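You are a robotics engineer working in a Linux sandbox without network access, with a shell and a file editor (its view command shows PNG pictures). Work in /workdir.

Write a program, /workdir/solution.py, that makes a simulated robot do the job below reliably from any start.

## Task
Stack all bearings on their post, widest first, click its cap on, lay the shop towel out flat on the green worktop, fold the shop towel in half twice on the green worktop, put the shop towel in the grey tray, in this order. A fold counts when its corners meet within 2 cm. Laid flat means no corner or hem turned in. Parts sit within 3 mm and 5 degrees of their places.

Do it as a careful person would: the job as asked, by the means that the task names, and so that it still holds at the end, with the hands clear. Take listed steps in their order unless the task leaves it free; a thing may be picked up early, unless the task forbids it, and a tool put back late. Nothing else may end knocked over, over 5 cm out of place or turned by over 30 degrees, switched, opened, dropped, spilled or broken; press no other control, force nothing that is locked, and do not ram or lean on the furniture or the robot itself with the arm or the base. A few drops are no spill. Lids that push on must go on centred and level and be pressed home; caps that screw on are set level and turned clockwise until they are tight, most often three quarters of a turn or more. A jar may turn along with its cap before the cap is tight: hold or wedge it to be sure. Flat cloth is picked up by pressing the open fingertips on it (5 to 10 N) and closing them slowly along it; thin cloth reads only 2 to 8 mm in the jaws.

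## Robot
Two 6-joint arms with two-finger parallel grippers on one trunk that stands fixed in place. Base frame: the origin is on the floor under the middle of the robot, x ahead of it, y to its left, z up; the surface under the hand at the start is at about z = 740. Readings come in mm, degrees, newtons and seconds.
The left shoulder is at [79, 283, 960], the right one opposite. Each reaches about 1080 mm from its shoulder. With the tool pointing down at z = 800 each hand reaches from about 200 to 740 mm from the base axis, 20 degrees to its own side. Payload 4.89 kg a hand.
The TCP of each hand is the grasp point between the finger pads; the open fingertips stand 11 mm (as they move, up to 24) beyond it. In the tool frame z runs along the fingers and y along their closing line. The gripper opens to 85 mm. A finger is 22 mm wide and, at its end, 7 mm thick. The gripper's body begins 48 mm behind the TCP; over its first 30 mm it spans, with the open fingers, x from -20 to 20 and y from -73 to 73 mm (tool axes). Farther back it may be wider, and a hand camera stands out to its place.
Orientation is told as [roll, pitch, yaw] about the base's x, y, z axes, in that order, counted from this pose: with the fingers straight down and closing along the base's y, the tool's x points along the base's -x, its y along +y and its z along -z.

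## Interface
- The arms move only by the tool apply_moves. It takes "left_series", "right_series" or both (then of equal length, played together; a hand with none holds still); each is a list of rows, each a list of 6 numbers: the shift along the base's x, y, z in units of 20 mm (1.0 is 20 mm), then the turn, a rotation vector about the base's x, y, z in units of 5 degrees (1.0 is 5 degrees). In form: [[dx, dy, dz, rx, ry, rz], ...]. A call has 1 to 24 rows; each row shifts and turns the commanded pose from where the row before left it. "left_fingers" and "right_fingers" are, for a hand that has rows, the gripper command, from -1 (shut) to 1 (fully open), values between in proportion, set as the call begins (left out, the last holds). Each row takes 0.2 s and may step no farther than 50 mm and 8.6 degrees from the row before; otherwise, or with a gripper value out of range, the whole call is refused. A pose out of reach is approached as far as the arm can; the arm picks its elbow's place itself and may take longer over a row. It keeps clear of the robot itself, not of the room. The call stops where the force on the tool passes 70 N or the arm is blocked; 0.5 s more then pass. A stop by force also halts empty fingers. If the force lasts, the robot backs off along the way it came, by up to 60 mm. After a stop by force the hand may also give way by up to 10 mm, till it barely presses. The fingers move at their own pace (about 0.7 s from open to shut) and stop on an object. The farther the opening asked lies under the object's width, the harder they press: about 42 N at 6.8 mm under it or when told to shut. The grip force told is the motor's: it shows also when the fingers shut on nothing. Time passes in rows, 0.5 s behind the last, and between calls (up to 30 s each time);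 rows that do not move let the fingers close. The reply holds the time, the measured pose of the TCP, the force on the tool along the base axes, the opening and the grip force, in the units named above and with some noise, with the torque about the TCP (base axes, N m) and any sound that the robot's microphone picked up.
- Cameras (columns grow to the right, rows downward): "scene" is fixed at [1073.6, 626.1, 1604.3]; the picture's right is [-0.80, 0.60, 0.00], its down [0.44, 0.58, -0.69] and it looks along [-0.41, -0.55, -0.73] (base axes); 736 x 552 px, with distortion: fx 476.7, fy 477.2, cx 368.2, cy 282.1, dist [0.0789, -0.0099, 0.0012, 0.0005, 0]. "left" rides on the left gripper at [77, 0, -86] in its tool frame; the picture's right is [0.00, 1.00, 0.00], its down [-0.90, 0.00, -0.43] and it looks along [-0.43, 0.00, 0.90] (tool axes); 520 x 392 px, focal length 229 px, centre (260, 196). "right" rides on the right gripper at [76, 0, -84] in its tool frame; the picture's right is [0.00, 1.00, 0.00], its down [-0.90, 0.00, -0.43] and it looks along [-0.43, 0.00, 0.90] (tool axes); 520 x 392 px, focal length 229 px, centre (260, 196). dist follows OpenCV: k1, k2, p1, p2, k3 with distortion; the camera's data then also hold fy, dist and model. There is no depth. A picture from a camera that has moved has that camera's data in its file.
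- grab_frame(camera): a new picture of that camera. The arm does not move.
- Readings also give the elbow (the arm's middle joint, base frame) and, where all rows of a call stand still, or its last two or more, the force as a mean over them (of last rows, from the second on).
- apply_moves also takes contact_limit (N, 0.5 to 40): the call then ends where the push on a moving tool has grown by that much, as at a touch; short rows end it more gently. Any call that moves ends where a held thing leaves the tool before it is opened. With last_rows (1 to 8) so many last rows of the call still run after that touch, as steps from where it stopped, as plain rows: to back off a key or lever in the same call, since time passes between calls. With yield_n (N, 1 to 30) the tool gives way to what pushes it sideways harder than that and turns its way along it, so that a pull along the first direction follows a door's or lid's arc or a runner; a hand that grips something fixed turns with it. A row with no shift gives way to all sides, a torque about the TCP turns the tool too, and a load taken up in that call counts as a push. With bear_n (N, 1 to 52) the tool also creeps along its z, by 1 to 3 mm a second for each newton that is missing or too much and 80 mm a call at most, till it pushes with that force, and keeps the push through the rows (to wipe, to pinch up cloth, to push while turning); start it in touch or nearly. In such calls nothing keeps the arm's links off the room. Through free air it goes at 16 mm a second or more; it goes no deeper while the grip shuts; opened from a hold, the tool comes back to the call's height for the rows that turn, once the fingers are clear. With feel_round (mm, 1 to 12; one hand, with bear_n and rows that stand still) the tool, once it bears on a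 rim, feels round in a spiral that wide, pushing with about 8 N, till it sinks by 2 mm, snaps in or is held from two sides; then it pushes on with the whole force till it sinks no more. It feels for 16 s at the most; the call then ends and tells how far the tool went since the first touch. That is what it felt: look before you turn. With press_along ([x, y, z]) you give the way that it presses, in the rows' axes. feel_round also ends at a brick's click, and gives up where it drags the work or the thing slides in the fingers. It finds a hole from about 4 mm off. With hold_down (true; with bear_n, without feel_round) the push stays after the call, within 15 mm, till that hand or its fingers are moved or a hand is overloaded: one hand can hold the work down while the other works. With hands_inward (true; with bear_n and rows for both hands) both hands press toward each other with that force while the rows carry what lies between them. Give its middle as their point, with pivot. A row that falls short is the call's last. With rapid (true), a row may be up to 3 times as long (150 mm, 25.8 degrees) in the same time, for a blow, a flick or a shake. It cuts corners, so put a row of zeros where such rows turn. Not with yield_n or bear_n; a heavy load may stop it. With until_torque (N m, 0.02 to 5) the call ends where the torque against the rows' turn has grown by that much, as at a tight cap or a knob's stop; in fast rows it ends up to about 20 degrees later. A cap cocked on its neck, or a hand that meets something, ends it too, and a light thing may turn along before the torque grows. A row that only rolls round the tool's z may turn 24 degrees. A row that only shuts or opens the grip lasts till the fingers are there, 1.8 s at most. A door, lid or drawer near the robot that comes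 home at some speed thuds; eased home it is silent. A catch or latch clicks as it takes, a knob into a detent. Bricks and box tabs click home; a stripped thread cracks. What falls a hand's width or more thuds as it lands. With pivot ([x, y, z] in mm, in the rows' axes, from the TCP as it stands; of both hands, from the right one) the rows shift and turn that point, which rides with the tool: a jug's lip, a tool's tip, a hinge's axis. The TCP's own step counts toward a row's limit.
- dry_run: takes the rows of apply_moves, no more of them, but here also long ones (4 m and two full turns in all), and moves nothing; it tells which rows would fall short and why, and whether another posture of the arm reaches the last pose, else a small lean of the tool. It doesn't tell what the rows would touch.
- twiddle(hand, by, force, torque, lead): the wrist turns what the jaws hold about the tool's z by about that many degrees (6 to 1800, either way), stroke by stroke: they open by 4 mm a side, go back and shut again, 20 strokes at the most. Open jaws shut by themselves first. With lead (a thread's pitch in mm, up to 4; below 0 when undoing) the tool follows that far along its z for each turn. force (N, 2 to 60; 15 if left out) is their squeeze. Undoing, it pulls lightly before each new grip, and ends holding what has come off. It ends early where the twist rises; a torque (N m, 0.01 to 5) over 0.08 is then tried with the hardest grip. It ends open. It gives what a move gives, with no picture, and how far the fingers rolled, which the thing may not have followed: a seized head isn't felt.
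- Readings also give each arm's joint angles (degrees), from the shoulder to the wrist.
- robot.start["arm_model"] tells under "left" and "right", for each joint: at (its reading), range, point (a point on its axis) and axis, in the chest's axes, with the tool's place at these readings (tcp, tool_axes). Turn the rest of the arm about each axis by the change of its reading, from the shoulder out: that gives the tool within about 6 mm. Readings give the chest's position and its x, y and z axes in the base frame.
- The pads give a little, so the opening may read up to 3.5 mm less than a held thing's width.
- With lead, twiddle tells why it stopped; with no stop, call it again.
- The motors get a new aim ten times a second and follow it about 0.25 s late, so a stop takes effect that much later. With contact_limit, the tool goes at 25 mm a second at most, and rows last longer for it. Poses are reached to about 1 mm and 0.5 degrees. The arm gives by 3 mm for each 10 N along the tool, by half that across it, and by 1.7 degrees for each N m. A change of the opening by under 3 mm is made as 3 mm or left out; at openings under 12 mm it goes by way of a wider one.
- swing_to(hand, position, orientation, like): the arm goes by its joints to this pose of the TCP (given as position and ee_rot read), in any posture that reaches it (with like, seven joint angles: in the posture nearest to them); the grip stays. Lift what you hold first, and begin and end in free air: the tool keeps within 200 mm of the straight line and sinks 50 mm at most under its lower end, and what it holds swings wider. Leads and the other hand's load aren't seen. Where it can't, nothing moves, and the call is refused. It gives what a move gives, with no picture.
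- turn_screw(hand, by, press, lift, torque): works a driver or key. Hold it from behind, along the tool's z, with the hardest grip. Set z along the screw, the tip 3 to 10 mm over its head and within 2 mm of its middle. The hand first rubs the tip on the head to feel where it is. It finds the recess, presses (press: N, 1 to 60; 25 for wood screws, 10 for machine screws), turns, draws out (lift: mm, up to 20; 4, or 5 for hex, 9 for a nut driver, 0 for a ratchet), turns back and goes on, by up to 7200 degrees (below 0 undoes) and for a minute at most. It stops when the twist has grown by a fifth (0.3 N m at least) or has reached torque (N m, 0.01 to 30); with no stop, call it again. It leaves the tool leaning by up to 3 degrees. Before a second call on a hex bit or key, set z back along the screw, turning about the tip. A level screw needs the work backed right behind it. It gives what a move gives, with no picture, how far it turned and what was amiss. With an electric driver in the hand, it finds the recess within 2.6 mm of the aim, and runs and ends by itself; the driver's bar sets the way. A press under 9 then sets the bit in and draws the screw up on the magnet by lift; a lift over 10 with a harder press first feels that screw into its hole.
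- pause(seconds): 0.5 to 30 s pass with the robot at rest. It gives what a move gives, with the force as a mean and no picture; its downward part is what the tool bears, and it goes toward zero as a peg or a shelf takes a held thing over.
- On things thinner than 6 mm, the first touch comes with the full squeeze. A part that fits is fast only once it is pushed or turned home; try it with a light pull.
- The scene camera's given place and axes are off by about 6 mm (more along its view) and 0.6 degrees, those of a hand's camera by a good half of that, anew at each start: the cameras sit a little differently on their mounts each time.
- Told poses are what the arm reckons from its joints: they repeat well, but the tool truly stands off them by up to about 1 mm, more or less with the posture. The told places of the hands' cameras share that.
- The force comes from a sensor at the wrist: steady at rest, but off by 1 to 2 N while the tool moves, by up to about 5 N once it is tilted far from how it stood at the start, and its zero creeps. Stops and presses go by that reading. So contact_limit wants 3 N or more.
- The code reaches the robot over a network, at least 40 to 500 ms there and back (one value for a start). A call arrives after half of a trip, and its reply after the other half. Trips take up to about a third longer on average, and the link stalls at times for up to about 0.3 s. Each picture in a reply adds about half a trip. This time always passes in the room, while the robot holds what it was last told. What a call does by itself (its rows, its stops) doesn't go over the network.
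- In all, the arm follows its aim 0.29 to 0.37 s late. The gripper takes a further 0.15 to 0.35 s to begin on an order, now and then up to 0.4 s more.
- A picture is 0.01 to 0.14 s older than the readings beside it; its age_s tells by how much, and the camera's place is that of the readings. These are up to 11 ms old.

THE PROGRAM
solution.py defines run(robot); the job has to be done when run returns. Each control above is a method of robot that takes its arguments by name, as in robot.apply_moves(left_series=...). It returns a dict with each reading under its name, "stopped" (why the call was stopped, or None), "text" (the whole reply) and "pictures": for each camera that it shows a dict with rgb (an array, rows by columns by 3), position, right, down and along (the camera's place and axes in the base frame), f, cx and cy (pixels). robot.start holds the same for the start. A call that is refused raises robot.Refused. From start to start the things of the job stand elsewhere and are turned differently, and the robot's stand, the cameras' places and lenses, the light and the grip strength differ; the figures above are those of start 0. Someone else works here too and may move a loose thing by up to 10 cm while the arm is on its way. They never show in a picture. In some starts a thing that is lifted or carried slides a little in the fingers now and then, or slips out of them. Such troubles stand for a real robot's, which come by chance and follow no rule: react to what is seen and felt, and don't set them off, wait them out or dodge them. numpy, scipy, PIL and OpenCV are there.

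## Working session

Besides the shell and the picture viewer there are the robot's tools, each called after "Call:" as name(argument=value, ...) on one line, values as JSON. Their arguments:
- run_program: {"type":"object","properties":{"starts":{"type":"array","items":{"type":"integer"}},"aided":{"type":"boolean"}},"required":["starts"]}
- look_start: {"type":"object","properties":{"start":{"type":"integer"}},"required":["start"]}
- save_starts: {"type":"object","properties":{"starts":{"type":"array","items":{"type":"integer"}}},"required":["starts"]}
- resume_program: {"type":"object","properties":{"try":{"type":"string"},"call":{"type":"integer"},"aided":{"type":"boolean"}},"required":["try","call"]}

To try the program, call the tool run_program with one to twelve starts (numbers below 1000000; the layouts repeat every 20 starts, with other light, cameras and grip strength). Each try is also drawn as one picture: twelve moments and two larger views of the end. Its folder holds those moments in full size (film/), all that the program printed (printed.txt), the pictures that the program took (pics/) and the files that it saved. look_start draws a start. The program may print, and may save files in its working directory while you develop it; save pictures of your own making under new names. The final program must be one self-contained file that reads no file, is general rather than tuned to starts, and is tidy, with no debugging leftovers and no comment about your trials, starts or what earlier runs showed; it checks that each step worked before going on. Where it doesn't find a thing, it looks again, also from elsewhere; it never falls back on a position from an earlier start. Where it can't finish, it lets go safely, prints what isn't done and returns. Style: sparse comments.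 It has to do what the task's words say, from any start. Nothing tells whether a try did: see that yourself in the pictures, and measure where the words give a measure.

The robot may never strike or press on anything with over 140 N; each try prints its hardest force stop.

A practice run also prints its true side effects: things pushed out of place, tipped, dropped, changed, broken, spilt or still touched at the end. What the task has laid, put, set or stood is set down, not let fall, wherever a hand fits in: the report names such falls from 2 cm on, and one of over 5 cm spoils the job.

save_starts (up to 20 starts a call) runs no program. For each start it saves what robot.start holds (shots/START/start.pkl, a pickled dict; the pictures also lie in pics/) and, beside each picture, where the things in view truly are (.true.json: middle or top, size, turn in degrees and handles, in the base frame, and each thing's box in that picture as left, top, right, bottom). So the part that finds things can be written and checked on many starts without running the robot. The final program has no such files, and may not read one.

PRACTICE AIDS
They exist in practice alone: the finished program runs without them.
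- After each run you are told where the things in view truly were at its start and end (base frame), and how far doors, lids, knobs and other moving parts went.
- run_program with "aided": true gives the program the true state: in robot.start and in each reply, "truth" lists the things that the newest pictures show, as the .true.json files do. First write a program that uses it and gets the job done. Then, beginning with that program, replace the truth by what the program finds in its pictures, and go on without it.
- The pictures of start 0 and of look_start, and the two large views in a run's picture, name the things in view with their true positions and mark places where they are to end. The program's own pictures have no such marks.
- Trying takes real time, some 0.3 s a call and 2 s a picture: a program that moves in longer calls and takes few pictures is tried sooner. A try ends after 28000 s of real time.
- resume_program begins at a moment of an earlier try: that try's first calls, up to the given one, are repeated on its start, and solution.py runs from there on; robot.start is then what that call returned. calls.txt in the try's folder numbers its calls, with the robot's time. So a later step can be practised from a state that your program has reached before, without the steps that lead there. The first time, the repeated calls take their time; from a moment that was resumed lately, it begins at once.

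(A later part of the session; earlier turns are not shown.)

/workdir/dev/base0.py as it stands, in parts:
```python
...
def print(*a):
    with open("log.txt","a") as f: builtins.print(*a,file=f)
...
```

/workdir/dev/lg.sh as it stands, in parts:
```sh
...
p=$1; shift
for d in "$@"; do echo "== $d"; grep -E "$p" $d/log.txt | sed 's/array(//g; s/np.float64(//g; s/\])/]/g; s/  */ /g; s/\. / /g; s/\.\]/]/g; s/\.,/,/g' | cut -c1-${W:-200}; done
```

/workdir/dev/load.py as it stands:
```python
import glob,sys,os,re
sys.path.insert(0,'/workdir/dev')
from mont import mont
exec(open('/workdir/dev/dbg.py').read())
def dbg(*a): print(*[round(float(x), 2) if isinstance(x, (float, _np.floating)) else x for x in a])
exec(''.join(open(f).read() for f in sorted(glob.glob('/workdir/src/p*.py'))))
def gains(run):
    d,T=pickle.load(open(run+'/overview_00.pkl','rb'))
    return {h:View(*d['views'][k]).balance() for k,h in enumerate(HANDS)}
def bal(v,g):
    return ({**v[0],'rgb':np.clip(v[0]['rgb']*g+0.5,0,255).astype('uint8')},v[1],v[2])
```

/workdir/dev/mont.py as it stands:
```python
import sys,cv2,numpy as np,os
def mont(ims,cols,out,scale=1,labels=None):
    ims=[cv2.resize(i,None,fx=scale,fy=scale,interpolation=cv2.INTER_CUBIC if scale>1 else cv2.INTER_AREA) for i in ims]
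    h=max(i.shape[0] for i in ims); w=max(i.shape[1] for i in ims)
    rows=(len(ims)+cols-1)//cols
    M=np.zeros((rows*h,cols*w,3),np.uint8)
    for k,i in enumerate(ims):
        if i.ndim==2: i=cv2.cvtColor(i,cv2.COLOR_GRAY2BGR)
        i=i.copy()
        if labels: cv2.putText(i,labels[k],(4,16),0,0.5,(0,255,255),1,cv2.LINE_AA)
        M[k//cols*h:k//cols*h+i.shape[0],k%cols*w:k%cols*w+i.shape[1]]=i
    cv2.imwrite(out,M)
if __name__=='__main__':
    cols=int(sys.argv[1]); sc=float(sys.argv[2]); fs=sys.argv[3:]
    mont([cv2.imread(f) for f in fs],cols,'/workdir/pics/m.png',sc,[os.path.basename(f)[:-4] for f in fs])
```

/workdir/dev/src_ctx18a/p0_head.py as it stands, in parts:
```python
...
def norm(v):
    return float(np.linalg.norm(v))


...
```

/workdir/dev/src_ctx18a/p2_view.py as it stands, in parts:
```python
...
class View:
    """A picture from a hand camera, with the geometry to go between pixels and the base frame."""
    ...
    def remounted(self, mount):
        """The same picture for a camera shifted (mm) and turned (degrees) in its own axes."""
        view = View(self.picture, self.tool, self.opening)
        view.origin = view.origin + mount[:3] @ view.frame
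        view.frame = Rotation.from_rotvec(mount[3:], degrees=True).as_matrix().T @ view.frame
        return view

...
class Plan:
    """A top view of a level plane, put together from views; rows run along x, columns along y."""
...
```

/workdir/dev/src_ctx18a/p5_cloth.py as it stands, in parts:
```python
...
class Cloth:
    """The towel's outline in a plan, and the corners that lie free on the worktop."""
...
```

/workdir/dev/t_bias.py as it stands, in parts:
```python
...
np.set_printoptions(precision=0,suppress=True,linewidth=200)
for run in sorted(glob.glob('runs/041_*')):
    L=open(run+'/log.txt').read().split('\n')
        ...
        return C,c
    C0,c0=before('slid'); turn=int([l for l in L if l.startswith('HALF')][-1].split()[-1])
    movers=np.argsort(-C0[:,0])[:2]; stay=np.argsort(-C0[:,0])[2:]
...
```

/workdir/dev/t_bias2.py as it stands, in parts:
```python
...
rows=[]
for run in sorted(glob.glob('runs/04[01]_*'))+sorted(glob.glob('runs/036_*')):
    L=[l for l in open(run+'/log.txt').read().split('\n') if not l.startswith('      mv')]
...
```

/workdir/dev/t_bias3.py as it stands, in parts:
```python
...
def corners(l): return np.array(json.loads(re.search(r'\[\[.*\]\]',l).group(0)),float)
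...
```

```bash
cd /workdir; for d in runs/044_*; do echo "== $d"; grep -E "^(GAPS|RIGID|FLAT|HALF|QUARTER|STOWED|UNFIN|END|MISFIT|spread)" $d/log.txt | cut -c1-70 | awk '{printf "%s | ", ($1=="spread"? ($2=="alone"? "s1":"s2") : $0)} END {print ""}' | sed 's/  */ /g'; done; sed -e "s/runs\/041_\*/runs\/044_*/" -e "s/^    C0,c0=before('slid')/    if not any(l.startswith('GAPS tray') for l in L): continue\n    C0,c0=before('slid')/" dev/t_bias.py > dev/t_bias44.py; python dev/t_bias44.py; sed -e "s/sorted(glob.glob('runs\/04\[01\]_\*'))+sorted(glob.glob('runs\/036_\*'))/sorted(glob.glob('runs\/044_*'))/" dev/t_bias2.py > dev/t_bias244.py; python dev/t_bias244.py; grep -E "^   misfit" runs/044_*/log.txt | cut -c6-90
```

```text
== runs/044_start120
s2 | s2 | FLAT 132.4 1798249851.17 | GAPS released [ 12. 14. 385. 388. 394. 398.] 0.5 | GAPS fold1 [ 10. 13. 386. 393. 395. 402.] 0.5 | MISFIT 7.69 | HALF True -90 | GAPS slid [ 10. 12. 385. 392. 394. 401.] 0.51 | GAPS released [ 7. 8. 10. 11. 14. 16.] 0.26 | GAPS fold2 [ 6. 7. 10. 14. 15. 19.] 0.26 | MISFIT 15.61 | QUARTER True 308.0 | GAPS lined [ 7. 8. 9. 12. 15. 19.] 0.26 | GAPS tray [ 7. 10. 11. 12. 14. 18.] 0.26 | STOWED True 372.8 | END 374.4 1798250838.36 | 
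== runs/044_start121
s2 | s2 | s2 | s2 | s2 | UNFINISHED Traceback (most recent call last): | END 370.2 1798250708.66 | 
== runs/044_start124
s2 | s2 | FLAT 170.2 1798249950.15 | GAPS released [ 5. 14. 390. 391. 394. 395.] 0.51 | GAPS fold1 [ 6. 8. 391. 394. 395. 398.] 0.51 | MISFIT 10.05 | HALF True -90 | GAPS slid [ 6. 8. 391. 393. 395. 397.] 0.51 | GAPS released [ 4. 9. 10. 13. 13. 17.] 0.26 | GAPS fold2 [ 3. 9. 13. 15. 18. 20.] 0.26 | MISFIT 19.08 | QUARTER True 345.9 | GAPS lined [ 7. 9. 13. 14. 17. 21.] 0.26 | GAPS tray [10. 10. 14. 14. 16. 21.] 0.26 | STOWED True 408.6 | END 410.2 1798251015.33 | 
== runs/044_start126
s2 | s2 | FLAT 126.7 1798249804.55 | GAPS released [ 11. 15. 382. 390. 396. 404.] 0.48 | GAPS fold1 [ 9. 14. 383. 392. 396. 405.] 0.5 | MISFIT 9.14 | HALF True -90 | GAPS slid [ 8. 15. 384. 392. 397. 405.] 0.5 | GAPS released [ 7. 7. 9. 11. 14. 16.] 0.27 | GAPS fold2 [ 2. 7. 10. 11. 11. 12.] 0.26 | MISFIT 9.05 | QUARTER True 279.7 | GAPS lined [ 4. 7. 11. 11. 12. 12.] 0.26 | GAPS tray [ 6. 9. 11. 12. 13. 16.] 0.26 | STOWED True 339.2 | END 340.5 1798250950.43 | 
== runs/044_start127
s2 | s2 | s2 | s2 | UNFINISHED Traceback (most recent call last): | END 310.6 1798250376.51 | 
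== runs/044_start128
s2 | s2 | FLAT 208.4 1798249992.91 | GAPS released [ 8. 9. 378. 387. 388. 396.] 0.51 | GAPS fold1 [ 8. 8. 381. 389. 389. 397.] 0.51 | MISFIT 10.68 | HALF True 90 | GAPS slid [ 7. 9. 385. 392. 392. 399.] 0.51 | GAPS released [ 4. 9. 10. 10. 13. 14.] 0.28 | GAPS fold2 [ 9. 9. 14. 16. 16. 16.] 0.28 | MISFIT 24.44 | QUARTER True 403.0 | GAPS lined [ 9. 10. 14. 16. 17. 17.] 0.27 | GAPS tray [10. 11. 14. 16. 17. 20.] 0.27 | STOWED True 473.6 | END 475.7 1798251106.54 | 
== runs/044_start129
s2 | s2 | s2 | s2 | s2 | s2 | s2 | UNFINISHED Traceback (most recent call last): | END 354.7 1798250790.05 | 
== runs/044_start130
s2 | s2 | s2 | s2 | s2 | FLAT 296.5 1798250470.2 | GAPS released [ 8. 24. 372. 377. 387. 392.] 0.51 | GAPS fold1 [ 3. 6. 386. 387. 390. 391.] 0.51 | MISFIT 6.26 | HALF True 90 | GAPS slid [ 3. 7. 386. 386. 391. 391.] 0.51 | GAPS released [ 2. 8. 10. 17. 19. 20.] 0.26 | GAPS fold2 [ 2. 8. 9. 9. 14. 15.] 0.26 | MISFIT 7.54 | QUARTER True 443.4 | GAPS lined [ 3. 7. 8. 9. 14. 15.] 0.26 | GAPS tray [ 2. 7. 8. 13. 19. 20.] 0.26 | STOWED True 508.1 | END 510.2 1798251395.86 | 
== runs/044_start133
s2 | s2 | s2 | s2 | s2 | s2 | FLAT 326.6 1798250556.0 | GAPS released [ 21. 22. 364. 373. 382. 389.] 0.5 | GAPS fold1 [ 13. 15. 383. 383. 392. 393.] 0.51 | MISFIT 9.49 | HALF True 90 | GAPS slid [ 13. 15. 384. 385. 393. 394.] 0.5 | GAPS released [ 10. 16. 24. 145. 147. 155.] 0.27 | QUARTER False 493.1 | STOWED None 493.1 | END 494.8 1798251259.16 | 
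== runs/044_start134
s2 | s2 | s2 | FLAT 162.4 1798249986.52 | GAPS released [ 12. 25. 375. 376. 394. 395.] 0.51 | GAPS fold1 [ 7. 20. 384. 386. 395. 397.] 0.51 | MISFIT 9.56 | HALF True 90 | GAPS slid [ 8. 18. 386. 387. 396. 397.] 0.51 | GAPS released [ 6. 8. 8. 10. 13. 16.] 0.26 | GAPS fold2 [ 6. 6. 10. 10. 12. 13.] 0.27 | MISFIT 12.49 | QUARTER True 316.7 | GAPS lined [ 5. 8. 9. 10. 12. 12.] 0.26 | GAPS tray [ 4. 6. 8. 12. 13. 19.] 0.26 | STOWED True 384.8 | END 386.1 1798251087.65 | 
== runs/044_start136
s2 | s2 | s2 | s2 | s2 | FLAT 329.2 1798250556.7 | GAPS released [ 2. 19. 380. 381. 393. 394.] 0.51 | GAPS fold1 [ 4. 12. 387. 388. 393. 394.] 0.5 | MISFIT 6.64 | HALF True 90 | GAPS slid [ 2. 12. 388. 389. 394. 395.] 0.5 | GAPS released [ 3. 12. 13. 17. 22. 22.] 0.26 | GAPS fold2 [ 2. 3. 4. 11. 13. 14.] 0.27 | MISFIT 12.03 | QUARTER True 479.3 | GAPS lined [ 4. 5. 5. 10. 12. 14.] 0.26 | GAPS tray [ 3. 9. 12. 12. 13. 13.] 0.26 | STOWED True 544.8 | END 547.0 1798251515.05 | 
== runs/044_start138
RIGID 451.3 1798250307.18 | 
120 -90 (  7, -1,  2) ( 10, 10, 12) (  8,  5, 10) || (  8, -5,  8) (  3, -6, 17) ( -2, -6, 12)
124 -90 (  5, -7,  1) (  4, 10,  8) (  2, 12,  8) || (  3, -9,  2) ( -3, -3, 13) (-12,  2, 11)
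126 -90 (  7, -0,  1) (  4,  7,  9) (  3,  5,  9) || (  6, -6,  1) (  4, -9, 12) ( -1, -8, 10)
128  90 (  7, -6,  0) (  8,  4, 13) (  1,  9,  2) || (  6, -8,  0) ( -2, -4, 13) ( -9,  6,  1)
130  90 ( -0,  2,  1) (  2,  4,  8) (  2, -1, 15) || (  1,  1,  2) ( -1, -3,  7) ( -9, -5, 17)
134  90 (  1,  0,  6) ( -2,  9,  3) (  1,  0, 12) || (  1, -5,  6) ( -1, -1,  6) ( -4, -7, 17)
136  90 ( -1,  2,  1) (  1, -1,  3) ( -9,  8,  6) || ( -0, -2,  2) ( -1,-10,  6) (-10, -2,  8)
044_start120   -90 ids [(1), (0), (3), (2)] before z[1. 8. 3. 1.] pinched z[16. 12.] d[-10.  10.] op 2.7 rel z[17. 10.] pat [1. 2.] end z[ 1.  3. 13. 11.] [(135, 20), (45, 20)]
044_start124   -90 ids [(1), (0), (3), (2)] before z[1. 3. 7. 3.] pinched z[23. 11.] d[-1.  2.] op 3.0 rel z[13. 11.] pat [0. 1.] end z[1. 2. 9. 9.] [(-45, 20), (45, 20)]
044_start126   -90 ids [(1), (0), (3), (2)] before z[1. 2. 1. 1.] pinched z[15. 11.] d[-8.  9.] op 3.5 rel z[15. 10.] pat [2. 3.] end z[ 1.  2. 10. 10.] [(-45, 20), (44, 20)]
044_start128    90 ids [(3), (0), (1), (2)] before z[7. 7. 4. 4.] pinched z[21. 22.] d[-8. -8.] op 3.1 rel z[13.  4.] pat [13.  2.] end z[ 1.  1. 14.  3.] [(-45, 20), (45, 20)]
044_start130    90 ids [(3), (0), (1), (2)] before z[7. 9. 6. 1.] pinched z[40. 11.] d[-3. -6.] op 3.2 rel z[13. 20.] pat [2. 3.] end z[ 2.  3. 10. 17.] [(-45, 20), (44, 20)]
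044_start134    90 ids [(1), (0), (3), (2)] before z[ 1.  9. 16.  1.] pinched z[37. 11.] d[-1. -3.] op 2.8 rel z[ 4. 12.] pat [2. 3.] end z[ 1.  7.  4. 13.] [(-45, 20), (43, 20)]
044_start136    90 ids [(3), (0), (1), (2)] before z[ 8.  9. 11.  1.] pinched z[31. 19.] d[-1. -4.] op 4.0 rel z[13.  7.] pat [2. 3.] end z[1. 2. 4. 7.] [(-45, 20), (45, 20)]
044_start120/log.txt:   misfit [1. 3.] [201.6 407.1] 6.15
044_start120/log.txt:   misfit [1. 1.] [201.6 407.1] 2.14
044_start120/log.txt:   misfit [6. 3.] [204.8 209.7] 8.46
044_start124/log.txt:   misfit [5. 2.] [201.8 410.4] 2.41
044_start124/log.txt:   misfit [10.  1.] [201.8 410.4] 5.29
044_start124/log.txt:   misfit [1. 1.] [204.  211.9] 2.66
044_start126/log.txt:   misfit [1. 8.] [200. 412.] 7.31
044_start126/log.txt:   misfit [1. 8.] [200. 412.] 2.6
044_start126/log.txt:   misfit [2. 0.] [204.9 206.4] 3.97
044_start128/log.txt:   misfit [6. 2.] [202.6 405.1] 8.54
044_start128/log.txt:   misfit [2. 4.] [202.6 405.1] 1.43
044_start128/log.txt:   misfit [11.  1.] [209.9 212.2] 12.49
044_start130/log.txt:   misfit [1. 3.] [201.4 400.6] 4.42
044_start130/log.txt:   misfit [0. 1.] [201.4 400.6] 5.01
044_start130/log.txt:   misfit [0. 2.] [202. 205.] 6.03
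044_start133/log.txt:   misfit [1. 3.] [201.7 412.6] 6.69
044_start133/log.txt:   misfit [3. 9.] [201.7 412.6] 5.92
044_start134/log.txt:   misfit [1. 2.] [203.1 405.3] 4.27
044_start134/log.txt:   misfit [1. 0.] [203.1 405.3] 7.65
044_start134/log.txt:   misfit [0. 5.] [201.8 208.7] 7.08
044_start136/log.txt:   misfit [1. 3.] [199.5 400.1] 2.17
044_start136/log.txt:   misfit [4. 0.] [199.5 400.1] 5.31
044_start136/log.txt:   misfit [2. 4.] [203.4 206.8] 9.62
```

```bash
cd /workdir; for s in 121 127 129 130 133 136 128; do echo "== $s"; grep -E "^(survey|spread|   flat|iron|slide|FLAT|   TRUE survey)" runs/044_start$s/log.txt | sed '/^FLAT/q' | awk '/TRUE survey/{t=$0; next} /^survey/{ if ($4>0.85) print t; print; next} {print}' | sed 's/array//g; s/  */ /g' | cut -c1-150; done
```

```text
== 121
survey 0 17.1 0.28 0.72 [ 71. 230. 181. 261.] [24.6 9.9 10.1 3. ] [ 591.3 -236.2] 7.08 95.84
spread [(([ 686., -123.]), 1, 1.0), (([ 493., -192.]), None, 0.12)] [166. -43.] True
survey 1 63.7 0.5 0.67 [283. 385. 340. 339.] [ 8.6 2.7 49.9 inf] [ 770. -258.2] 37.77 34.17
spread [(([815., -66.]), 1, 0.6), (([ 555., -246.]), 0, 1.0)] [ 55. -40.] True
survey 2 107.0 0.7 0.82 [302. 324. 351. 360.] [4.5 8.1 0. 0. ] [ 644.6 -203. ] -1.76 58.31
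spread [(([539., -59.]), None, 0.08), (([ 468., -327.]), 1, 1.0)] [110. -86.] True
survey 3 149.6 0.76 0.91 [330. 335. 302. 395.] [ 4.7 0. 12.9 8.7] [ 671.5 -156.5] -8.69 -10.71
spread [(([ 465., -281.]), 0, 1.0), (([ 830., -327.]), 1, 0.74)] [ 18. -165.] True
 TRUE survey [[425, -387, 741], [811, -393, 741], [828, -13, 752], [470, -39, 741]] 0.98 763.0
survey 4 198.3 0.98 0.94 [394. 383. 395. 396.] [ 3.3 19.6 4.8 8.8] [ 628.6 -190.2] -1.95 6.39
iron (([835.7, -6.6]), 5) (([ 821. , -401.1]), 9)
iron (([452.3, 4.1]), 20)
 TRUE survey [[405, -364, 741], [797, -377, 741], [808, 14, 748], [458, -17, 745]] 0.99 754.0
survey 5 252.6 0.97 0.96 [407. 389. 398. 394.] [ 3.2 35.2 1.5 4.2] [ 609.3 -173. ] -2.29 -10.78
 flat? False False 38.0
spread [(([ 421., -351.]), 0, 0.91), (([ 783., -364.]), 1, 0.88)] [ 1. -180.] True
 TRUE survey [[849, -30, 741], [814, -388, 760], [442, -390, 741], [493, -26, 755]] 0.96 761.0
survey 6 312.0 0.95 0.95 [399. 389. 400. 400.] [ 2.2 24.1 16.4 23.1] [ 648.2 -202.6] -3.01 19.29
iron (([853.4, -14.5]), 16) (([ 840. , -414.6]), 23)
iron (([464.6, 6.8]), 24)
 TRUE survey [[854, -30, 741], [831, -405, 752], [441, -389, 741], [479, -5, 762]] 0.97 762.0
survey 7 368.1 0.96 0.95 [399. 394. 395. 399.] [ 2.9 11.8 11.1 6.9] [ 650.3 -202.8] -3.45 16.35
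 flat? False True 31.0
== 127
survey 0 18.4 0.26 0.76 [174. 235. 195. 199.] [ 6.2 4. 27.6 7.6] [621.7 -65. ] -6.38 129.42
spread [(([738., 18.]), 1, 0.71), (([ 649., -144.]), None, 0.05)] [29. 29.] False
survey 1 60.3 0.7 0.85 [309. 384. 350. 334.] [25.4 1.3 19.7 4.4] [666.9 -96.4] 8.62 55.91
spread [(([471., 15.]), 1, 0.66), (([ 510., -220.]), 0, 0.76)] [78. 35.] True
survey 2 104.9 0.77 0.84 [329. 391. 363. 313.] [ 3.8 14.8 4.7 2.9] [630.2 -65.3] -3.77 44.01
spread [(([474., 108.]), None, 0.12), (([ 538., -231.]), 0, 1.0)] [ 116. -132.] True
 TRUE survey [[494, 163, 741], [441, -210, 757], [821, -245, 748], [803, 97, 761]] 0.97 761.0
survey 3 149.9 0.96 0.93 [390. 351. 386. 392.] [10.7 0. 20.3 5.3] [643.4 -34.6] -5.23 -1.73
iron (([829.9, 132.9]), 20) (([ 822.4, -253.1]), 5)
iron (([ 431.5, -224.1]), 11) (([480.2, 163.2]), 0)
 TRUE survey [[493, 167, 741], [436, -214, 755], [824, -247, 744], [844, 132, 749]] 0.98 757.0
survey 4 201.5 0.97 0.94 [391. 377. 399. 392.] [ 4.3 0. 14.7 3.8] [644.6 -33.3] -4.79 -1.72
 flat? False True 36.0
spread [(([ 450., -206.]), 0, 0.88), (([ 809., -235.]), 1, 0.89)] [ 3. -176.] True
 TRUE survey [[441, 138, 754], [823, 134, 741], [834, -249, 755], [453, -246, 749]] 0.99 756.0
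survey 5 253.8 0.98 0.97 [402. 399. 396. 392.] [14.9 2.4 17.6 0. ] [638.2 -56. ] 0.18 31.92
iron (([837.3, 145.5]), 18) (([ 835.7, -250.9]), 0)
iron (([ 443.3, -259.3]), 15)
 TRUE survey [[429, 126, 753], [821, 124, 741], [819, -267, 741], [436, -261, 741]] 0.99 753.0
survey 6 308.6 0.98 0.98 [401. 399. 397. 393.] [15.4 2.6 7. 0. ] [623.3 -69.3] -0.61 43.57
 flat? False True 46.0
== 129
survey 0 15.1 0.27 0.73 [116. 261. 196. 226.] [ 0. 18.8 23.5 11.8] [ 591. -128.9] 42.71 35.52
spread [(([611., 24.]), 1, 0.78), (([ 478., -111.]), None, 0.1)] [138. 14.] True
survey 1 57.7 0.53 0.76 [229. 377. 272. 290.] [ 8. 12.9 31.6 14.3] [ 695.1 -200.1] 17.42 61.11
spread [(([ 499., -129.]), 0, 1.0), (([ 744., -331.]), 1, 0.75)] [ 79. -94.] True
survey 2 97.0 0.47 0.56 [468. 301. 530. 329.] [ inf inf 35. 69.7] [ 683.5 -156.7] 0.81 77.57
spread [(([804., 58.]), None, 0.22), (([ 712., -333.]), None, 0.01)] [13. 13.] False
survey 3 138.5 0.46 0.59 [496. 256. 575. 255.] [ inf inf 35.1 74.4] [ 729.8 -178.7] 6.71 76.47
spread [(([816., -27.]), None, -0.01), (([ 823., -393.]), None, 0.24)] [-1. -1.] False
survey 4 177.3 0.41 0.58 [503. 227. 552. 204.] [ inf inf 41.3 29.9] [ 731.8 -122. ] 1.57 105.99
spread [(([814., 109.]), None, 0.19), (([ 642., -149.]), None, 0.11)] [148. 11.] True
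survey 5 219.7 0.45 0.54 [348. 614. 270. 496.] [ inf 149.3 inf inf] [ 745.2 -225.3] 41.11 40.23
spread [(([835., 3.]), None, 0.1), (([ 502., -277.]), 0, 0.79)] [97. 11.] True
survey 6 266.0 0.36 0.44 [403. 372. 331. 353.] [51.5 6. 19.6 inf] [ 786.4 -161.3] 38.21 85.79
spread [(([ 559., -130.]), 1, 1.0), (([ 791., -360.]), 0, 0.6)] [ 61. -45.] True
 TRUE survey [[840, -341, 747], [809, 24, 756], [435, 25, 741], [491, -345, 741]] 0.95 757.0
survey 7 303.4 0.94 0.94 [401. 395. 391. 383.] [21. 6.3 20.5 8.4] [ 638.3 -159.2] 3.1 11.88
iron (([827.2, 41.4]), 21) (([ 844.8, -349. ]), 8)
iron (([ 462.2, -369.1]), 21)
 TRUE survey [[849, -343, 747], [823, 37, 751], [435, 25, 741], [492, -344, 741]] 0.96 757.0
survey 8 353.1 0.94 0.94 [399. 396. 391. 385.] [20.1 5.9 4.3 3.5] [ 640.1 -159.7] 3.08 12.45
 flat? False True 34.0
== 130
survey 0 14.2 0.21 0.72 [116. 327. 596. 271.] [ 7.6 15.3 80.3 258.2] [ 578. -145.5] 29.84 83.48
spread [(([647., -31.]), None, 0.2), (([ 516., -245.]), None, 0.22)] [31. 31.] False
survey 1 58.0 0.48 0.6 [468. 270. 540. 283.] [ inf inf 42.6 50.5] [ 703. -156.9] 0.0 40.9
spread [(([811., 56.]), None, 0.14), (([ 739., -340.]), None, 0.01)] [10. 10.] False
survey 2 99.5 0.47 0.61 [474. 266. 571. 269.] [ inf inf 69.7 42. ] [ 722.5 -151.9] 0.0 48.24
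spread [(([ 608., -131.]), 0, 1.0), (([ 835., -368.]), None, 0.17)] [ 66. -44.] True
survey 3 135.3 0.37 0.55 [354. 286. 399. 241.] [ inf 25. 10.7 20.6] [ 713.2 -171.5] 10.65 68.6
spread [(([800., 22.]), 0, 0.6), (([ 737., -311.]), 1, 0.81)] [11. 11.] False
 TRUE survey [[467, -320, 742], [790, -307, 762], [820, 41, 743], [488, 68, 741]] 0.9 767.0
survey 4 175.4 0.89 0.96 [402. 367. 384. 361.] [ 5.7 13. 6.8 9.8] [ 651.7 -131. ] -2.76 -0.83
iron (([846.4, 53.9]), 7) (([ 828. , -329.7]), 10)
iron (([480.4, 79.1]), 13)
 TRUE survey [[427, -268, 742], [813, -292, 745], [829, 87, 746], [470, 96, 750]] 0.93 775.0
survey 5 220.8 0.94 0.95 [383. 384. 396. 395.] [ 5.7 8.6 9.1 11.3] [636.7 -91.9] -4.51 -35.61
 flat? False False 22.0
spread [(([ 445., -256.]), 0, 0.84), (([ 800., -280.]), 1, 0.38)] [ 5. -176.] True
 TRUE survey [[827, 34, 757], [812, -329, 760], [443, -360, 741], [446, 28, 751]] 0.98 760.0
survey 6 264.9 0.97 0.97 [398. 395. 391. 394.] [ 3.4 8.6 0. 20.7] [ 636.3 -160.4] 0.78 10.68
iron (([831. , 37.1]), 0) (([ 836. , -354.1]), 21)
iron
 TRUE survey [[832, 40, 746], [830, -345, 751], [443, -359, 741], [446, 28, 751]] 1.0 751.0
survey 7 296.5 0.98 0.98 [396. 400. 394. 395.] [3.1 9.2 1.8 8.1] [ 637.3 -160. ] 0.77 11.28
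 flat? True True 45.0
FLAT 296.5 1798250470.2
== 133
survey 0 18.7 0.25 0.76 [182. 168. 240. 191.] [ 8.5 15.8 1.6 25. ] [ 630.1 -224.3] -24.41 127.93
spread [(([ 748., -168.]), None, 0.18), (([ 537., -282.]), None, 0.14)] [62. 62.] True
survey 1 63.7 0.39 0.58 [471. 224. 527. 214.] [ inf inf 41.6 16.1] [ 727.4 -217.3] 0.96 67.18
spread [(([813., -4.]), None, 0.16), (([ 632., -318.]), 0, 1.0)] [ 30. -64.] True
survey 2 116.4 0.33 0.7 [146. 516. 107. 346.] [ 1.9 76.6 55.6 0. ] [ 565.2 -228.5] -18.51 31.0
spread [(([ 399., -141.]), None, 0.13), (([ 741., -254.]), None, 0.11)] [-72. -72.] False
survey 3 160.7 0.4 0.58 [ 447. 255. 1305. 991.] [ inf inf 48.6 868.3] [ 735.6 -213.5] 1.72 53.14
spread [(([728., -67.]), None, 0.0), (([ 834., -412.]), None, 0.16)] [-17. -17.] False
survey 4 207.0 0.36 0.57 [323. 263. 461. 236.] [ inf 0. 42.2 inf] [ 763.5 -205.7] 5.38 52.25
spread [(([ 651., -100.]), 0, 0.59), (([ 815., -398.]), None, 0.24)] [ 52. -29.] True
survey 5 248.4 0.75 0.79 [358. 400. 345. 389.] [inf 2.3 8.5 0. ] [ 625.1 -235.2] 1.39 66.24
spread [(([804., -57.]), 0, 1.0), (([438., -86.]), 1, 1.0)] [191. -8.] True
 TRUE survey [[427, -403, 741], [821, -417, 741], [832, -29, 742], [442, -14, 741]] 0.98 748.0
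survey 6 297.0 0.98 0.97 [395. 398. 392. 397.] [4.8 7.1 0. 5.7] [ 630.5 -217.8] -2.03 37.16
iron (([834.1, -30.9]), 0) (([ 826.2, -423. ]), 6)
iron
 TRUE survey [[427, -403, 741], [820, -416, 741], [831, -29, 741], [442, -14, 741]] 0.98 748.0
survey 7 326.6 0.98 0.97 [395. 397. 392. 398.] [4.7 6.7 0. 5.8] [ 630. -217.7] -1.59 37.17
 flat? True True 45.0
FLAT 326.6 1798250556.0
== 136
survey 0 14.1 0.25 0.78 [144. 255. 174. 226.] [13.1 16.7 18.3 2. ] [671.9 -49.7] 39.47 83.26
spread [(([724., 73.]), None, 0.2), (([ 632., -165.]), None, 0.16)] [21. 21.] False
survey 1 55.5 0.51 0.63 [471. 237. 507. 264.] [ inf inf 16.3 31.5] [718.2 -69.9] -4.16 60.04
spread [(([829., 78.]), None, 0.01), (([ 818., -281.]), None, 0.16)] [2. 2.] False
survey 2 92.7 0.52 0.59 [397. 313. 413. 352.] [ 3.7 25.6 inf 21.8] [799.8 -42.7] -34.27 30.89
spread [(([807., 176.]), None, 0.1), (([584., -91.]), 0, 1.0)] [148. -53.] True
 TRUE survey [[823, -221, 760], [450, -244, 745], [470, 152, 741], [800, 95, 742]] 0.91 765.0
survey 3 135.2 0.9 0.94 [398. 368. 390. 355.] [ 0. 3.6 16.2 0. ] [642.4 -49.9] -1.24 21.44
iron (([835.4, 135.8]), 16) (([ 803.1, -252.4]), 0)
iron
 TRUE survey [[839, -250, 741], [450, -244, 745], [470, 152, 741], [830, 105, 756]] 0.98 756.0
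survey 4 159.4 0.96 0.96 [398. 398. 390. 388.] [ 0. 4. 25.3 5.2] [656.6 -55.4] -2.52 22.45
 flat? False False 45.0
spread [(([483., 137.]), 1, 0.89), (([ 463., -230.]), 0, 1.0)] [ 95. -89.] True
 TRUE survey [[432, -266, 741], [818, -251, 752], [822, 121, 745], [463, 96, 741]] 0.99 752.0
survey 5 195.0 0.98 0.97 [401. 391. 396. 399.] [ 4.8 24.7 8. 10.2] [627.3 -66.3] 0.65 42.42
iron (([821. , 132.5]), 8) (([ 830.3, -263.6]), 10)
iron (([429.6, 132.4]), 25)
 TRUE survey [[432, -265, 741], [823, -257, 750], [822, 124, 744], [463, 96, 741]] 0.99 750.0
survey 6 239.0 0.97 0.98 [402. 391. 396. 397.] [ 4.4 26.8 6.1 3.5] [627.3 -67.1] 0.35 42.43
 flat? False True 44.0
spread [(([ 448., -252.]), 0, 0.87), (([ 812., -247.]), 1, 0.9)] [ -2. -182.] True
 TRUE survey [[823, 124, 750], [812, -249, 755], [432, -261, 741], [460, 104, 760]] 0.99 760.0
survey 7 281.5 0.97 0.98 [395. 398. 396. 400.] [ 6. 25.1 5.9 15.5] [627.1 -65.1] -0.5 40.45
iron (([828.3, 131.1]), 6) (([ 825.1, -264.7]), 15)
iron (([ 425.4, -261.6]), 6) (([430.6, 133.5]), 25)
 TRUE survey [[826, 125, 746], [821, -256, 743], [433, -262, 741], [437, 130, 757]] 1.0 757.0
survey 8 329.2 0.98 0.98 [397. 396. 392. 399.] [6.6 4.1 4.3 7.3] [627.7 -65.2] -0.49 38.99
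 flat? True True 46.0
FLAT 329.2 1798250556.7
== 128
survey 0 19.8 0.27 0.7 [165. 211. 277. 170.] [12.1 0. 15.6 7.4] [ 611.2 -144.5] -25.29 127.82
spread [(([735., -67.]), 1, 0.7), (([ 642., -272.]), None, 0.15)] [24. 24.] False
 TRUE survey [[430, -16, 741], [472, -383, 741], [820, -312, 756], [813, 15, 741]] 0.92 763.0
survey 1 63.8 0.91 0.94 [371. 401. 375. 354.] [ 2.9 0.9 14.5 0. ] [ 649.3 -184.1] 6.09 0.39
slide [ 649.3 -184.1] [ 625. -156.2] [ 625. -156.2] -6.09 17.26
 TRUE survey [[424, 33, 741], [429, -339, 741], [815, -316, 741], [799, 27, 741]] 0.94 759.0
survey 2 83.3 0.93 0.96 [372. 388. 376. 391.] [ 0. 4.5 12.9 8.2] [ 623.6 -160.7] 0.71 41.21
iron (([812.6, 36.5]), 13) (([ 824.4, -339.3]), 8)
iron
 TRUE survey [[424, 33, 741], [435, -355, 741], [824, -328, 741], [799, 23, 741]] 0.95 756.0
survey 3 115.9 0.94 0.97 [389. 387. 375. 388.] [0.9 3.7 9.3 0. ] [ 625.4 -160. ] 0.76 29.41
 flat? False True 35.0
spread [(([441., 16.]), 1, 0.89), (([ 452., -342.]), 0, 0.97)] [ 92. -94.] True
 TRUE survey [[843, 35, 749], [811, -329, 758], [433, -327, 758], [462, 50, 751]] 0.98 758.0
survey 4 174.6 0.97 0.97 [394. 396. 394. 396.] [ 3. 4.7 7.8 15.9] [ 641.9 -147.9] -3.24 16.4
iron (([853.9, 40.3]), 8) (([ 827. , -353.2]), 16)
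iron
 TRUE survey [[845, 36, 748], [821, -343, 755], [433, -326, 758], [462, 50, 751]] 0.99 758.0
survey 5 208.4 0.98 0.97 [395. 395. 394. 396.] [3.6 5. 4.4 2.9] [ 641.6 -147.7] -3.27 15.65
 flat? True True 46.0
FLAT 208.4 1798249992.91
```

```bash
cd /workdir; cat > dev/t_spreads.py <<'E'
import re,glob,numpy as np,collections
rows=[]
for run in sorted(glob.glob('runs/03[256]_*')+glob.glob('runs/04[014]_*')):
    try: L=[l for l in open(run+'/log.txt').read().split('\n') if l.startswith(('survey ','spread','FLAT','   taut','HALF','STOWED'))]
    except: continue
    seq=[];cov=None
    for i,l in enumerate(L):
        if l.startswith('survey '):
            cov=float(l.split()[3]); fill=float(l.split()[4])
            if seq and seq[-1]['after'] is None: seq[-1]['after']=cov; seq[-1]['fa']=fill
        elif l.startswith('spread'):
            d=dict(run=run[5:],before=cov,fill=fill,after=None,left=None,taut=0)
            if 'alone' in l: d.update(kind='s1',flip=None,n=0,far=False)
            else:
                h=re.findall(r'\[\s*([-\d.]+),\s*([-\d.]+)\]\), (\w+), ([-\d.]+)',l)
                if len(h)<2: continue
                n=sum(x[2]!='None' for x in h)
                prev=seq[-1] if seq and seq[-1]['left'] is None else None
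                d.update(kind='s2',n=n,flip=l.endswith('True'),far=bool(prev) and min(float(x[0]) for x in h)>700, w=[float(x[3]) for x in h], chord=np.hypot(float(h[0][0])-float(h[1][0]),float(h[0][1])-float(h[1][1])))
            seq.append(d)
        elif l.startswith('   taut') and seq: seq[-1]['taut']=float(l.split()[1])
        elif l.startswith('FLAT'):
            todo=[d for d in seq if d['left'] is None]
            for k,d in enumerate(todo): d['left']=len(todo)-1-k
    rows+=seq
G=collections.defaultdict(list)
for d in rows:
    if d['after'] is None or d['before'] is None: continue
    b='<.35' if d['before']<.35 else ('tri' if d['fill']<0.7 else 'rect') if d['before']<.6 else '<.86' if d['before']<.86 else 'open'
    G[(b,d['kind'],d['n'],d['flip'],d['far'])].append(d)
for k in sorted(G,key=str):
    v=G[k]; a=np.array([d['after'] for d in v]); l=[d['left'] for d in v if d['left'] is not None]
    print(k,len(v),'after %.2f'%a.mean(),'open %.2f'%(a>.86).mean(),'>.6 %.2f'%(a>.6).mean(),'left %.1f (%d)'%(np.mean(l) if l else -1,len(l)), ' '.join('%d'%(100*x) for x in a[:24]))
E
python dev/t_spreads.py
```

```text
Traceback (most recent call last):
  File "/workdir/dev/t_spreads.py", line 9, in <module>
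    cov=float(l.split()[3]); fill=float(l.split()[4])
                                  ~~~~~^^^^^^^^^^^^^^
ValueError: could not convert string to float: "[('whi',"
```

```bash
cd /workdir; sed -i "s/        if l.startswith('survey '):/        if re.match(r'survey \\\\d+ [\\\\d.]+ [\\\\d.]+ [\\\\d.]+ ',l):/" dev/t_spreads.py; python dev/t_spreads.py
```

```text
('<.35', 's1', 0, None, False) 18 after 0.27 open 0.00 >.6 0.00 left 3.3 (3) 39 34 42 36 17 36 17 26 15 16 28 23 13 41 13 31 17 36
('<.35', 's2', 0, False, False) 10 after 0.45 open 0.00 >.6 0.00 left 2.7 (7) 55 55 53 22 40 32 55 48 40 51
('<.35', 's2', 0, True, False) 8 after 0.43 open 0.00 >.6 0.12 left 3.3 (3) 38 41 28 47 67 44 40 39
('<.35', 's2', 1, False, False) 51 after 0.75 open 0.16 >.6 0.88 left 1.6 (43) 74 72 95 67 71 72 75 70 77 77 83 55 94 53 70 77 81 93 74 78 74 77 94 56
('<.35', 's2', 1, False, True) 1 after 0.33 open 0.00 >.6 0.00 left -1.0 (0) 33
('<.35', 's2', 1, True, False) 12 after 0.50 open 0.08 >.6 0.08 left 2.7 (3) 43 44 51 46 37 49 32 60 90 43 50 53
('<.35', 's2', 1, True, True) 1 after 0.30 open 0.00 >.6 0.00 left -1.0 (0) 30
('<.35', 's2', 2, True, False) 1 after 0.77 open 0.00 >.6 1.00 left 1.0 (1) 77
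('<.86', 's1', 0, None, False) 1 after 0.36 open 0.00 >.6 0.00 left -1.0 (0) 36
('<.86', 's2', 0, False, True) 1 after 0.81 open 0.00 >.6 1.00 left -1.0 (0) 81
('<.86', 's2', 0, True, False) 1 after 0.45 open 0.00 >.6 0.00 left 3.0 (1) 45
('<.86', 's2', 1, False, False) 4 after 0.88 open 0.50 >.6 1.00 left 0.5 (2) 93 97 84 79
('<.86', 's2', 1, False, True) 2 after 0.80 open 0.00 >.6 1.00 left -1.0 (0) 77 83
('<.86', 's2', 1, True, False) 11 after 0.78 open 0.27 >.6 0.91 left 1.5 (4) 88 85 63 36 78 81 79 94 80 76 96
('<.86', 's2', 2, False, False) 5 after 0.97 open 1.00 >.6 1.00 left 0.6 (5) 97 96 97 95 98
('<.86', 's2', 2, False, True) 1 after 0.97 open 1.00 >.6 1.00 left -1.0 (0) 97
('<.86', 's2', 2, True, False) 56 after 0.91 open 0.70 >.6 0.98 left 0.5 (41) 89 98 81 98 81 81 98 98 97 42 98 82 98 98 98 97 95 98 96 83 97 97 90 97
('open', 's1', 0, None, False) 2 after 0.29 open 0.00 >.6 0.00 left -1.0 (0) 31 26
('open', 's2', 1, False, False) 1 after 0.96 open 1.00 >.6 1.00 left -1.0 (0) 96
('open', 's2', 1, False, True) 3 after 0.84 open 0.67 >.6 1.00 left -1.0 (0) 75 89 87
('open', 's2', 1, True, False) 5 after 0.94 open 1.00 >.6 1.00 left -1.0 (0) 93 96 91 97 94
('open', 's2', 2, False, True) 3 after 0.98 open 1.00 >.6 1.00 left 0.0 (1) 97 97 99
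('open', 's2', 2, True, False) 49 after 0.97 open 0.98 >.6 1.00 left 0.2 (29) 97 98 97 96 97 98 98 97 97 95 94 90 98 94 93 97 97 97 96 97 98 97 95 97
('rect', 's1', 0, None, False) 3 after 0.33 open 0.00 >.6 0.00 left 2.5 (2) 39 28 33
('rect', 's2', 1, True, False) 6 after 0.63 open 0.17 >.6 0.33 left -1.0 (0) 56 36 82 52 54 95
('rect', 's2', 2, True, False) 7 after 0.80 open 0.57 >.6 0.71 left 0.2 (4) 98 82 97 98 43 97 47
('tri', 's2', 0, False, False) 3 after 0.58 open 0.00 >.6 0.33 left 2.0 (1) 60 46 69
('tri', 's2', 0, False, True) 7 after 0.46 open 0.00 >.6 0.00 left 2.6 (5) 41 56 46 41 47 36 52
('tri', 's2', 0, True, False) 2 after 0.43 open 0.00 >.6 0.00 left -1.0 (0) 42 45
('tri', 's2', 1, False, False) 5 after 0.61 open 0.20 >.6 0.60 left 2.3 (3) 38 68 87 67 47
('tri', 's2', 1, False, True) 2 after 0.48 open 0.00 >.6 0.00 left -1.0 (0) 44 53
('tri', 's2', 1, True, False) 19 after 0.69 open 0.32 >.6 0.58 left 1.5 (11) 97 97 42 31 78 96 76 86 60 67 57 91 96 60 36 37 33 75 90
('tri', 's2', 2, False, False) 1 after 0.63 open 0.00 >.6 1.00 left 2.0 (1) 63
('tri', 's2', 2, False, True) 1 after 0.89 open 1.00 >.6 1.00 left 1.0 (1) 89
('tri', 's2', 2, True, False) 8 after 0.80 open 0.38 >.6 1.00 left 2.0 (3) 69 92 76 80 61 97 70 94
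```

```bash
cd /workdir; cat > dev/t_q.py <<'E'
exec(open('dev/load.py').read())
import glob,pickle
out=[]
for run in sorted(glob.glob('runs/04[014]_*')):
    for f in sorted(glob.glob(run+'/survey_*.pkl')):
        L=[l for l in open(run+'/log.txt') if l.startswith('survey %d '%int(f[-6:-4]))]
        if not L or float(L[0].split()[3])>0.6 or float(L[0].split()[4])>0.85: continue
        d,T=pickle.load(open(f,'rb'))
        if len(d['views'])>2: continue
        views=[View(*v).remounted(d['mount']['right']) for v in d['views']]; x,y=d['spot']
        c=Cloth(Plan(views,(d['front']-20,y-330),(x+380,y+330),d['z']))
        C=np.array(T['shop towel']['own_corners'])[:,:2]
        if not c.corners or c.corners[0].quality<0.36:
            print(f[5:], '%.2f'%c.cover, [('%.2f'%k.quality, int(np.linalg.norm(C-k.tip,axis=1).min())) for k in c.corners[:4]], 'edge dist of true', [int(np.linalg.norm(c.edge-p,axis=1).min()) for p in C], flush=True)
E
time python dev/t_q.py
```

```text
040_start102/survey_10.pkl 0.17 [('0.33', 73), ('0.24', 68), ('-0.02', 5)] edge dist of true [23, 23, 2, 6]
040_start102/survey_13.pkl 0.37 [('0.20', 17)] edge dist of true [9, 2, 5, 1]
040_start103/survey_01.pkl 0.36 [('0.27', 48), ('0.05', 87), ('-0.17', 60)] edge dist of true [11, 9, 58, 2]
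040_start103/survey_14.pkl 0.17 [('0.16', 50)] edge dist of true [24, 27, 2, 0]
040_start103/survey_15.pkl 0.26 [('0.06', 4), ('-0.05', 49), ('-0.60', 62)] edge dist of true [3, 0, 24, 18]
040_start103/survey_18.pkl 0.31 [('0.16', 6), ('-0.24', 8)] edge dist of true [39, 3, 3, 50]
040_start103/survey_19.pkl 0.44 [('0.12', 54), ('-0.18', 145), ('-0.56', 141)] edge dist of true [0, 2, 4, 62]
040_start105/survey_05.pkl 0.39 [('0.25', 1), ('-0.10', 83)] edge dist of true [27, 1, 52, 1]
040_start105/survey_16.pkl 0.15 [('0.10', 133), ('-0.50', 22)] edge dist of true [2, 10, 15, 15]
040_start87/survey_11.pkl 0.16 [('0.25', 67), ('0.10', 41), ('-0.02', 119), ('-0.10', 114)] edge dist of true [12, 4, 19, 31]
040_start87/survey_12.pkl 0.47 [('0.26', 34), ('0.06', 125), ('0.02', 33)] edge dist of true [16, 4, 44, 25]
040_start87/survey_15.pkl 0.36 [('-0.01', 83)] edge dist of true [2, 0, 82, 3]
040_start88/survey_12.pkl 0.28 [('0.12', 6), ('0.03', 10), ('-0.17', 77)] edge dist of true [15, 30, 0, 2]
040_start88/survey_20.pkl 0.26 [('0.11', 77), ('-0.01', 39)] edge dist of true [26, 27, 10, 14]
040_start92/survey_00.pkl 0.24 [('0.34', 1), ('-0.18', 70)] edge dist of true [68, 0, 20, 1]
040_start92/survey_02.pkl 0.58 [('0.22', 11), ('0.05', 42), ('0.01', 3)] edge dist of true [53, 1, 5, 2]
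040_start92/survey_03.pkl 0.53 [('0.28', 4)] edge dist of true [29, 99, 1, 1]
040_start93/survey_12.pkl 0.32 [('0.23', 86), ('0.16', 11), ('0.01', 103), ('-0.10', 169)] edge dist of true [24, 2, 29, 9]
040_start93/survey_13.pkl 0.33 [('0.20', 73), ('0.11', 128)] edge dist of true [6, 0, 23, 0]
040_start95/survey_11.pkl 0.13 [('0.11', 161), ('-0.15', 153), ('-0.22', 8)] edge dist of true [0, 0, 34, 47]
040_start95/survey_12.pkl 0.41 [('0.15', 74), ('0.05', 37), ('0.00', 109), ('-0.02', 5)] edge dist of true [0, 0, 0, 43]
040_start97/survey_13.pkl 0.13 [('0.05', 1), ('-0.06', 54), ('-0.17', 80), ('-0.22', 187)] edge dist of true [2, 2, 10, 2]
040_start97/survey_14.pkl 0.31 [('-0.11', 112)] edge dist of true [3, 68, 60, 0]
040_start99/survey_15.pkl 0.17 [('0.08', 145), ('0.05', 37)] edge dist of true [25, 17, 22, 24]
041_start110/survey_00.pkl 0.22 [('0.32', 3), ('-0.06', 59), ('-0.27', 66)] edge dist of true [58, 4, 2, 1]
041_start112/survey_00.pkl 0.25 [('0.34', 3), ('-0.16', 67)] edge dist of true [66, 3, 22, 0]
041_start112/survey_01.pkl 0.40 [('0.15', 45), ('0.03', 4), ('0.03', 67)] edge dist of true [2, 6, 1, 24]
044_start129/survey_02.pkl 0.47 [('-0.12', 69)] edge dist of true [1, 18, 0, 21]
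044_start129/survey_03.pkl 0.46 [('-0.00', 96), ('-0.14', 7), ('-0.17', 105)] edge dist of true [31, 35, 0, 20]
044_start129/survey_04.pkl 0.41 [('0.24', 2), ('0.15', 2), ('-0.03', 69)] edge dist of true [2, 7, 1, 20]
044_start130/survey_00.pkl 0.21 [('0.32', 2), ('-0.03', 59), ('-0.27', 66)] edge dist of true [57, 3, 2, 1]
044_start130/survey_01.pkl 0.48 [('0.09', 21), ('-0.24', 67), ('-0.25', 28)] edge dist of true [2, 0, 16, 8]
044_start133/survey_00.pkl 0.25 [('0.36', 5), ('-0.20', 64), ('-0.22', 95)] edge dist of true [66, 3, 38, 0]
044_start133/survey_02.pkl 0.33 [('0.25', 87), ('0.08', 54), ('-0.03', 6)] edge dist of true [52, 18, 70, 0]
044_start133/survey_03.pkl 0.40 [('0.11', 54), ('0.10', 15), ('0.09', 7), ('0.05', 35)] edge dist of true [10, 3, 2, 5]
044_start136/survey_00.pkl 0.25 [('-0.06', 21), ('-0.13', 56), ('-0.25', 83)] edge dist of true [56, 0, 1, 13]
044_start136/survey_01.pkl 0.51 [('-0.02', 43), ('-0.05', 64)] edge dist of true [6, 1, 14, 6]
real	0m16.579s
user	0m16.545s
sys	0m1.216s
```

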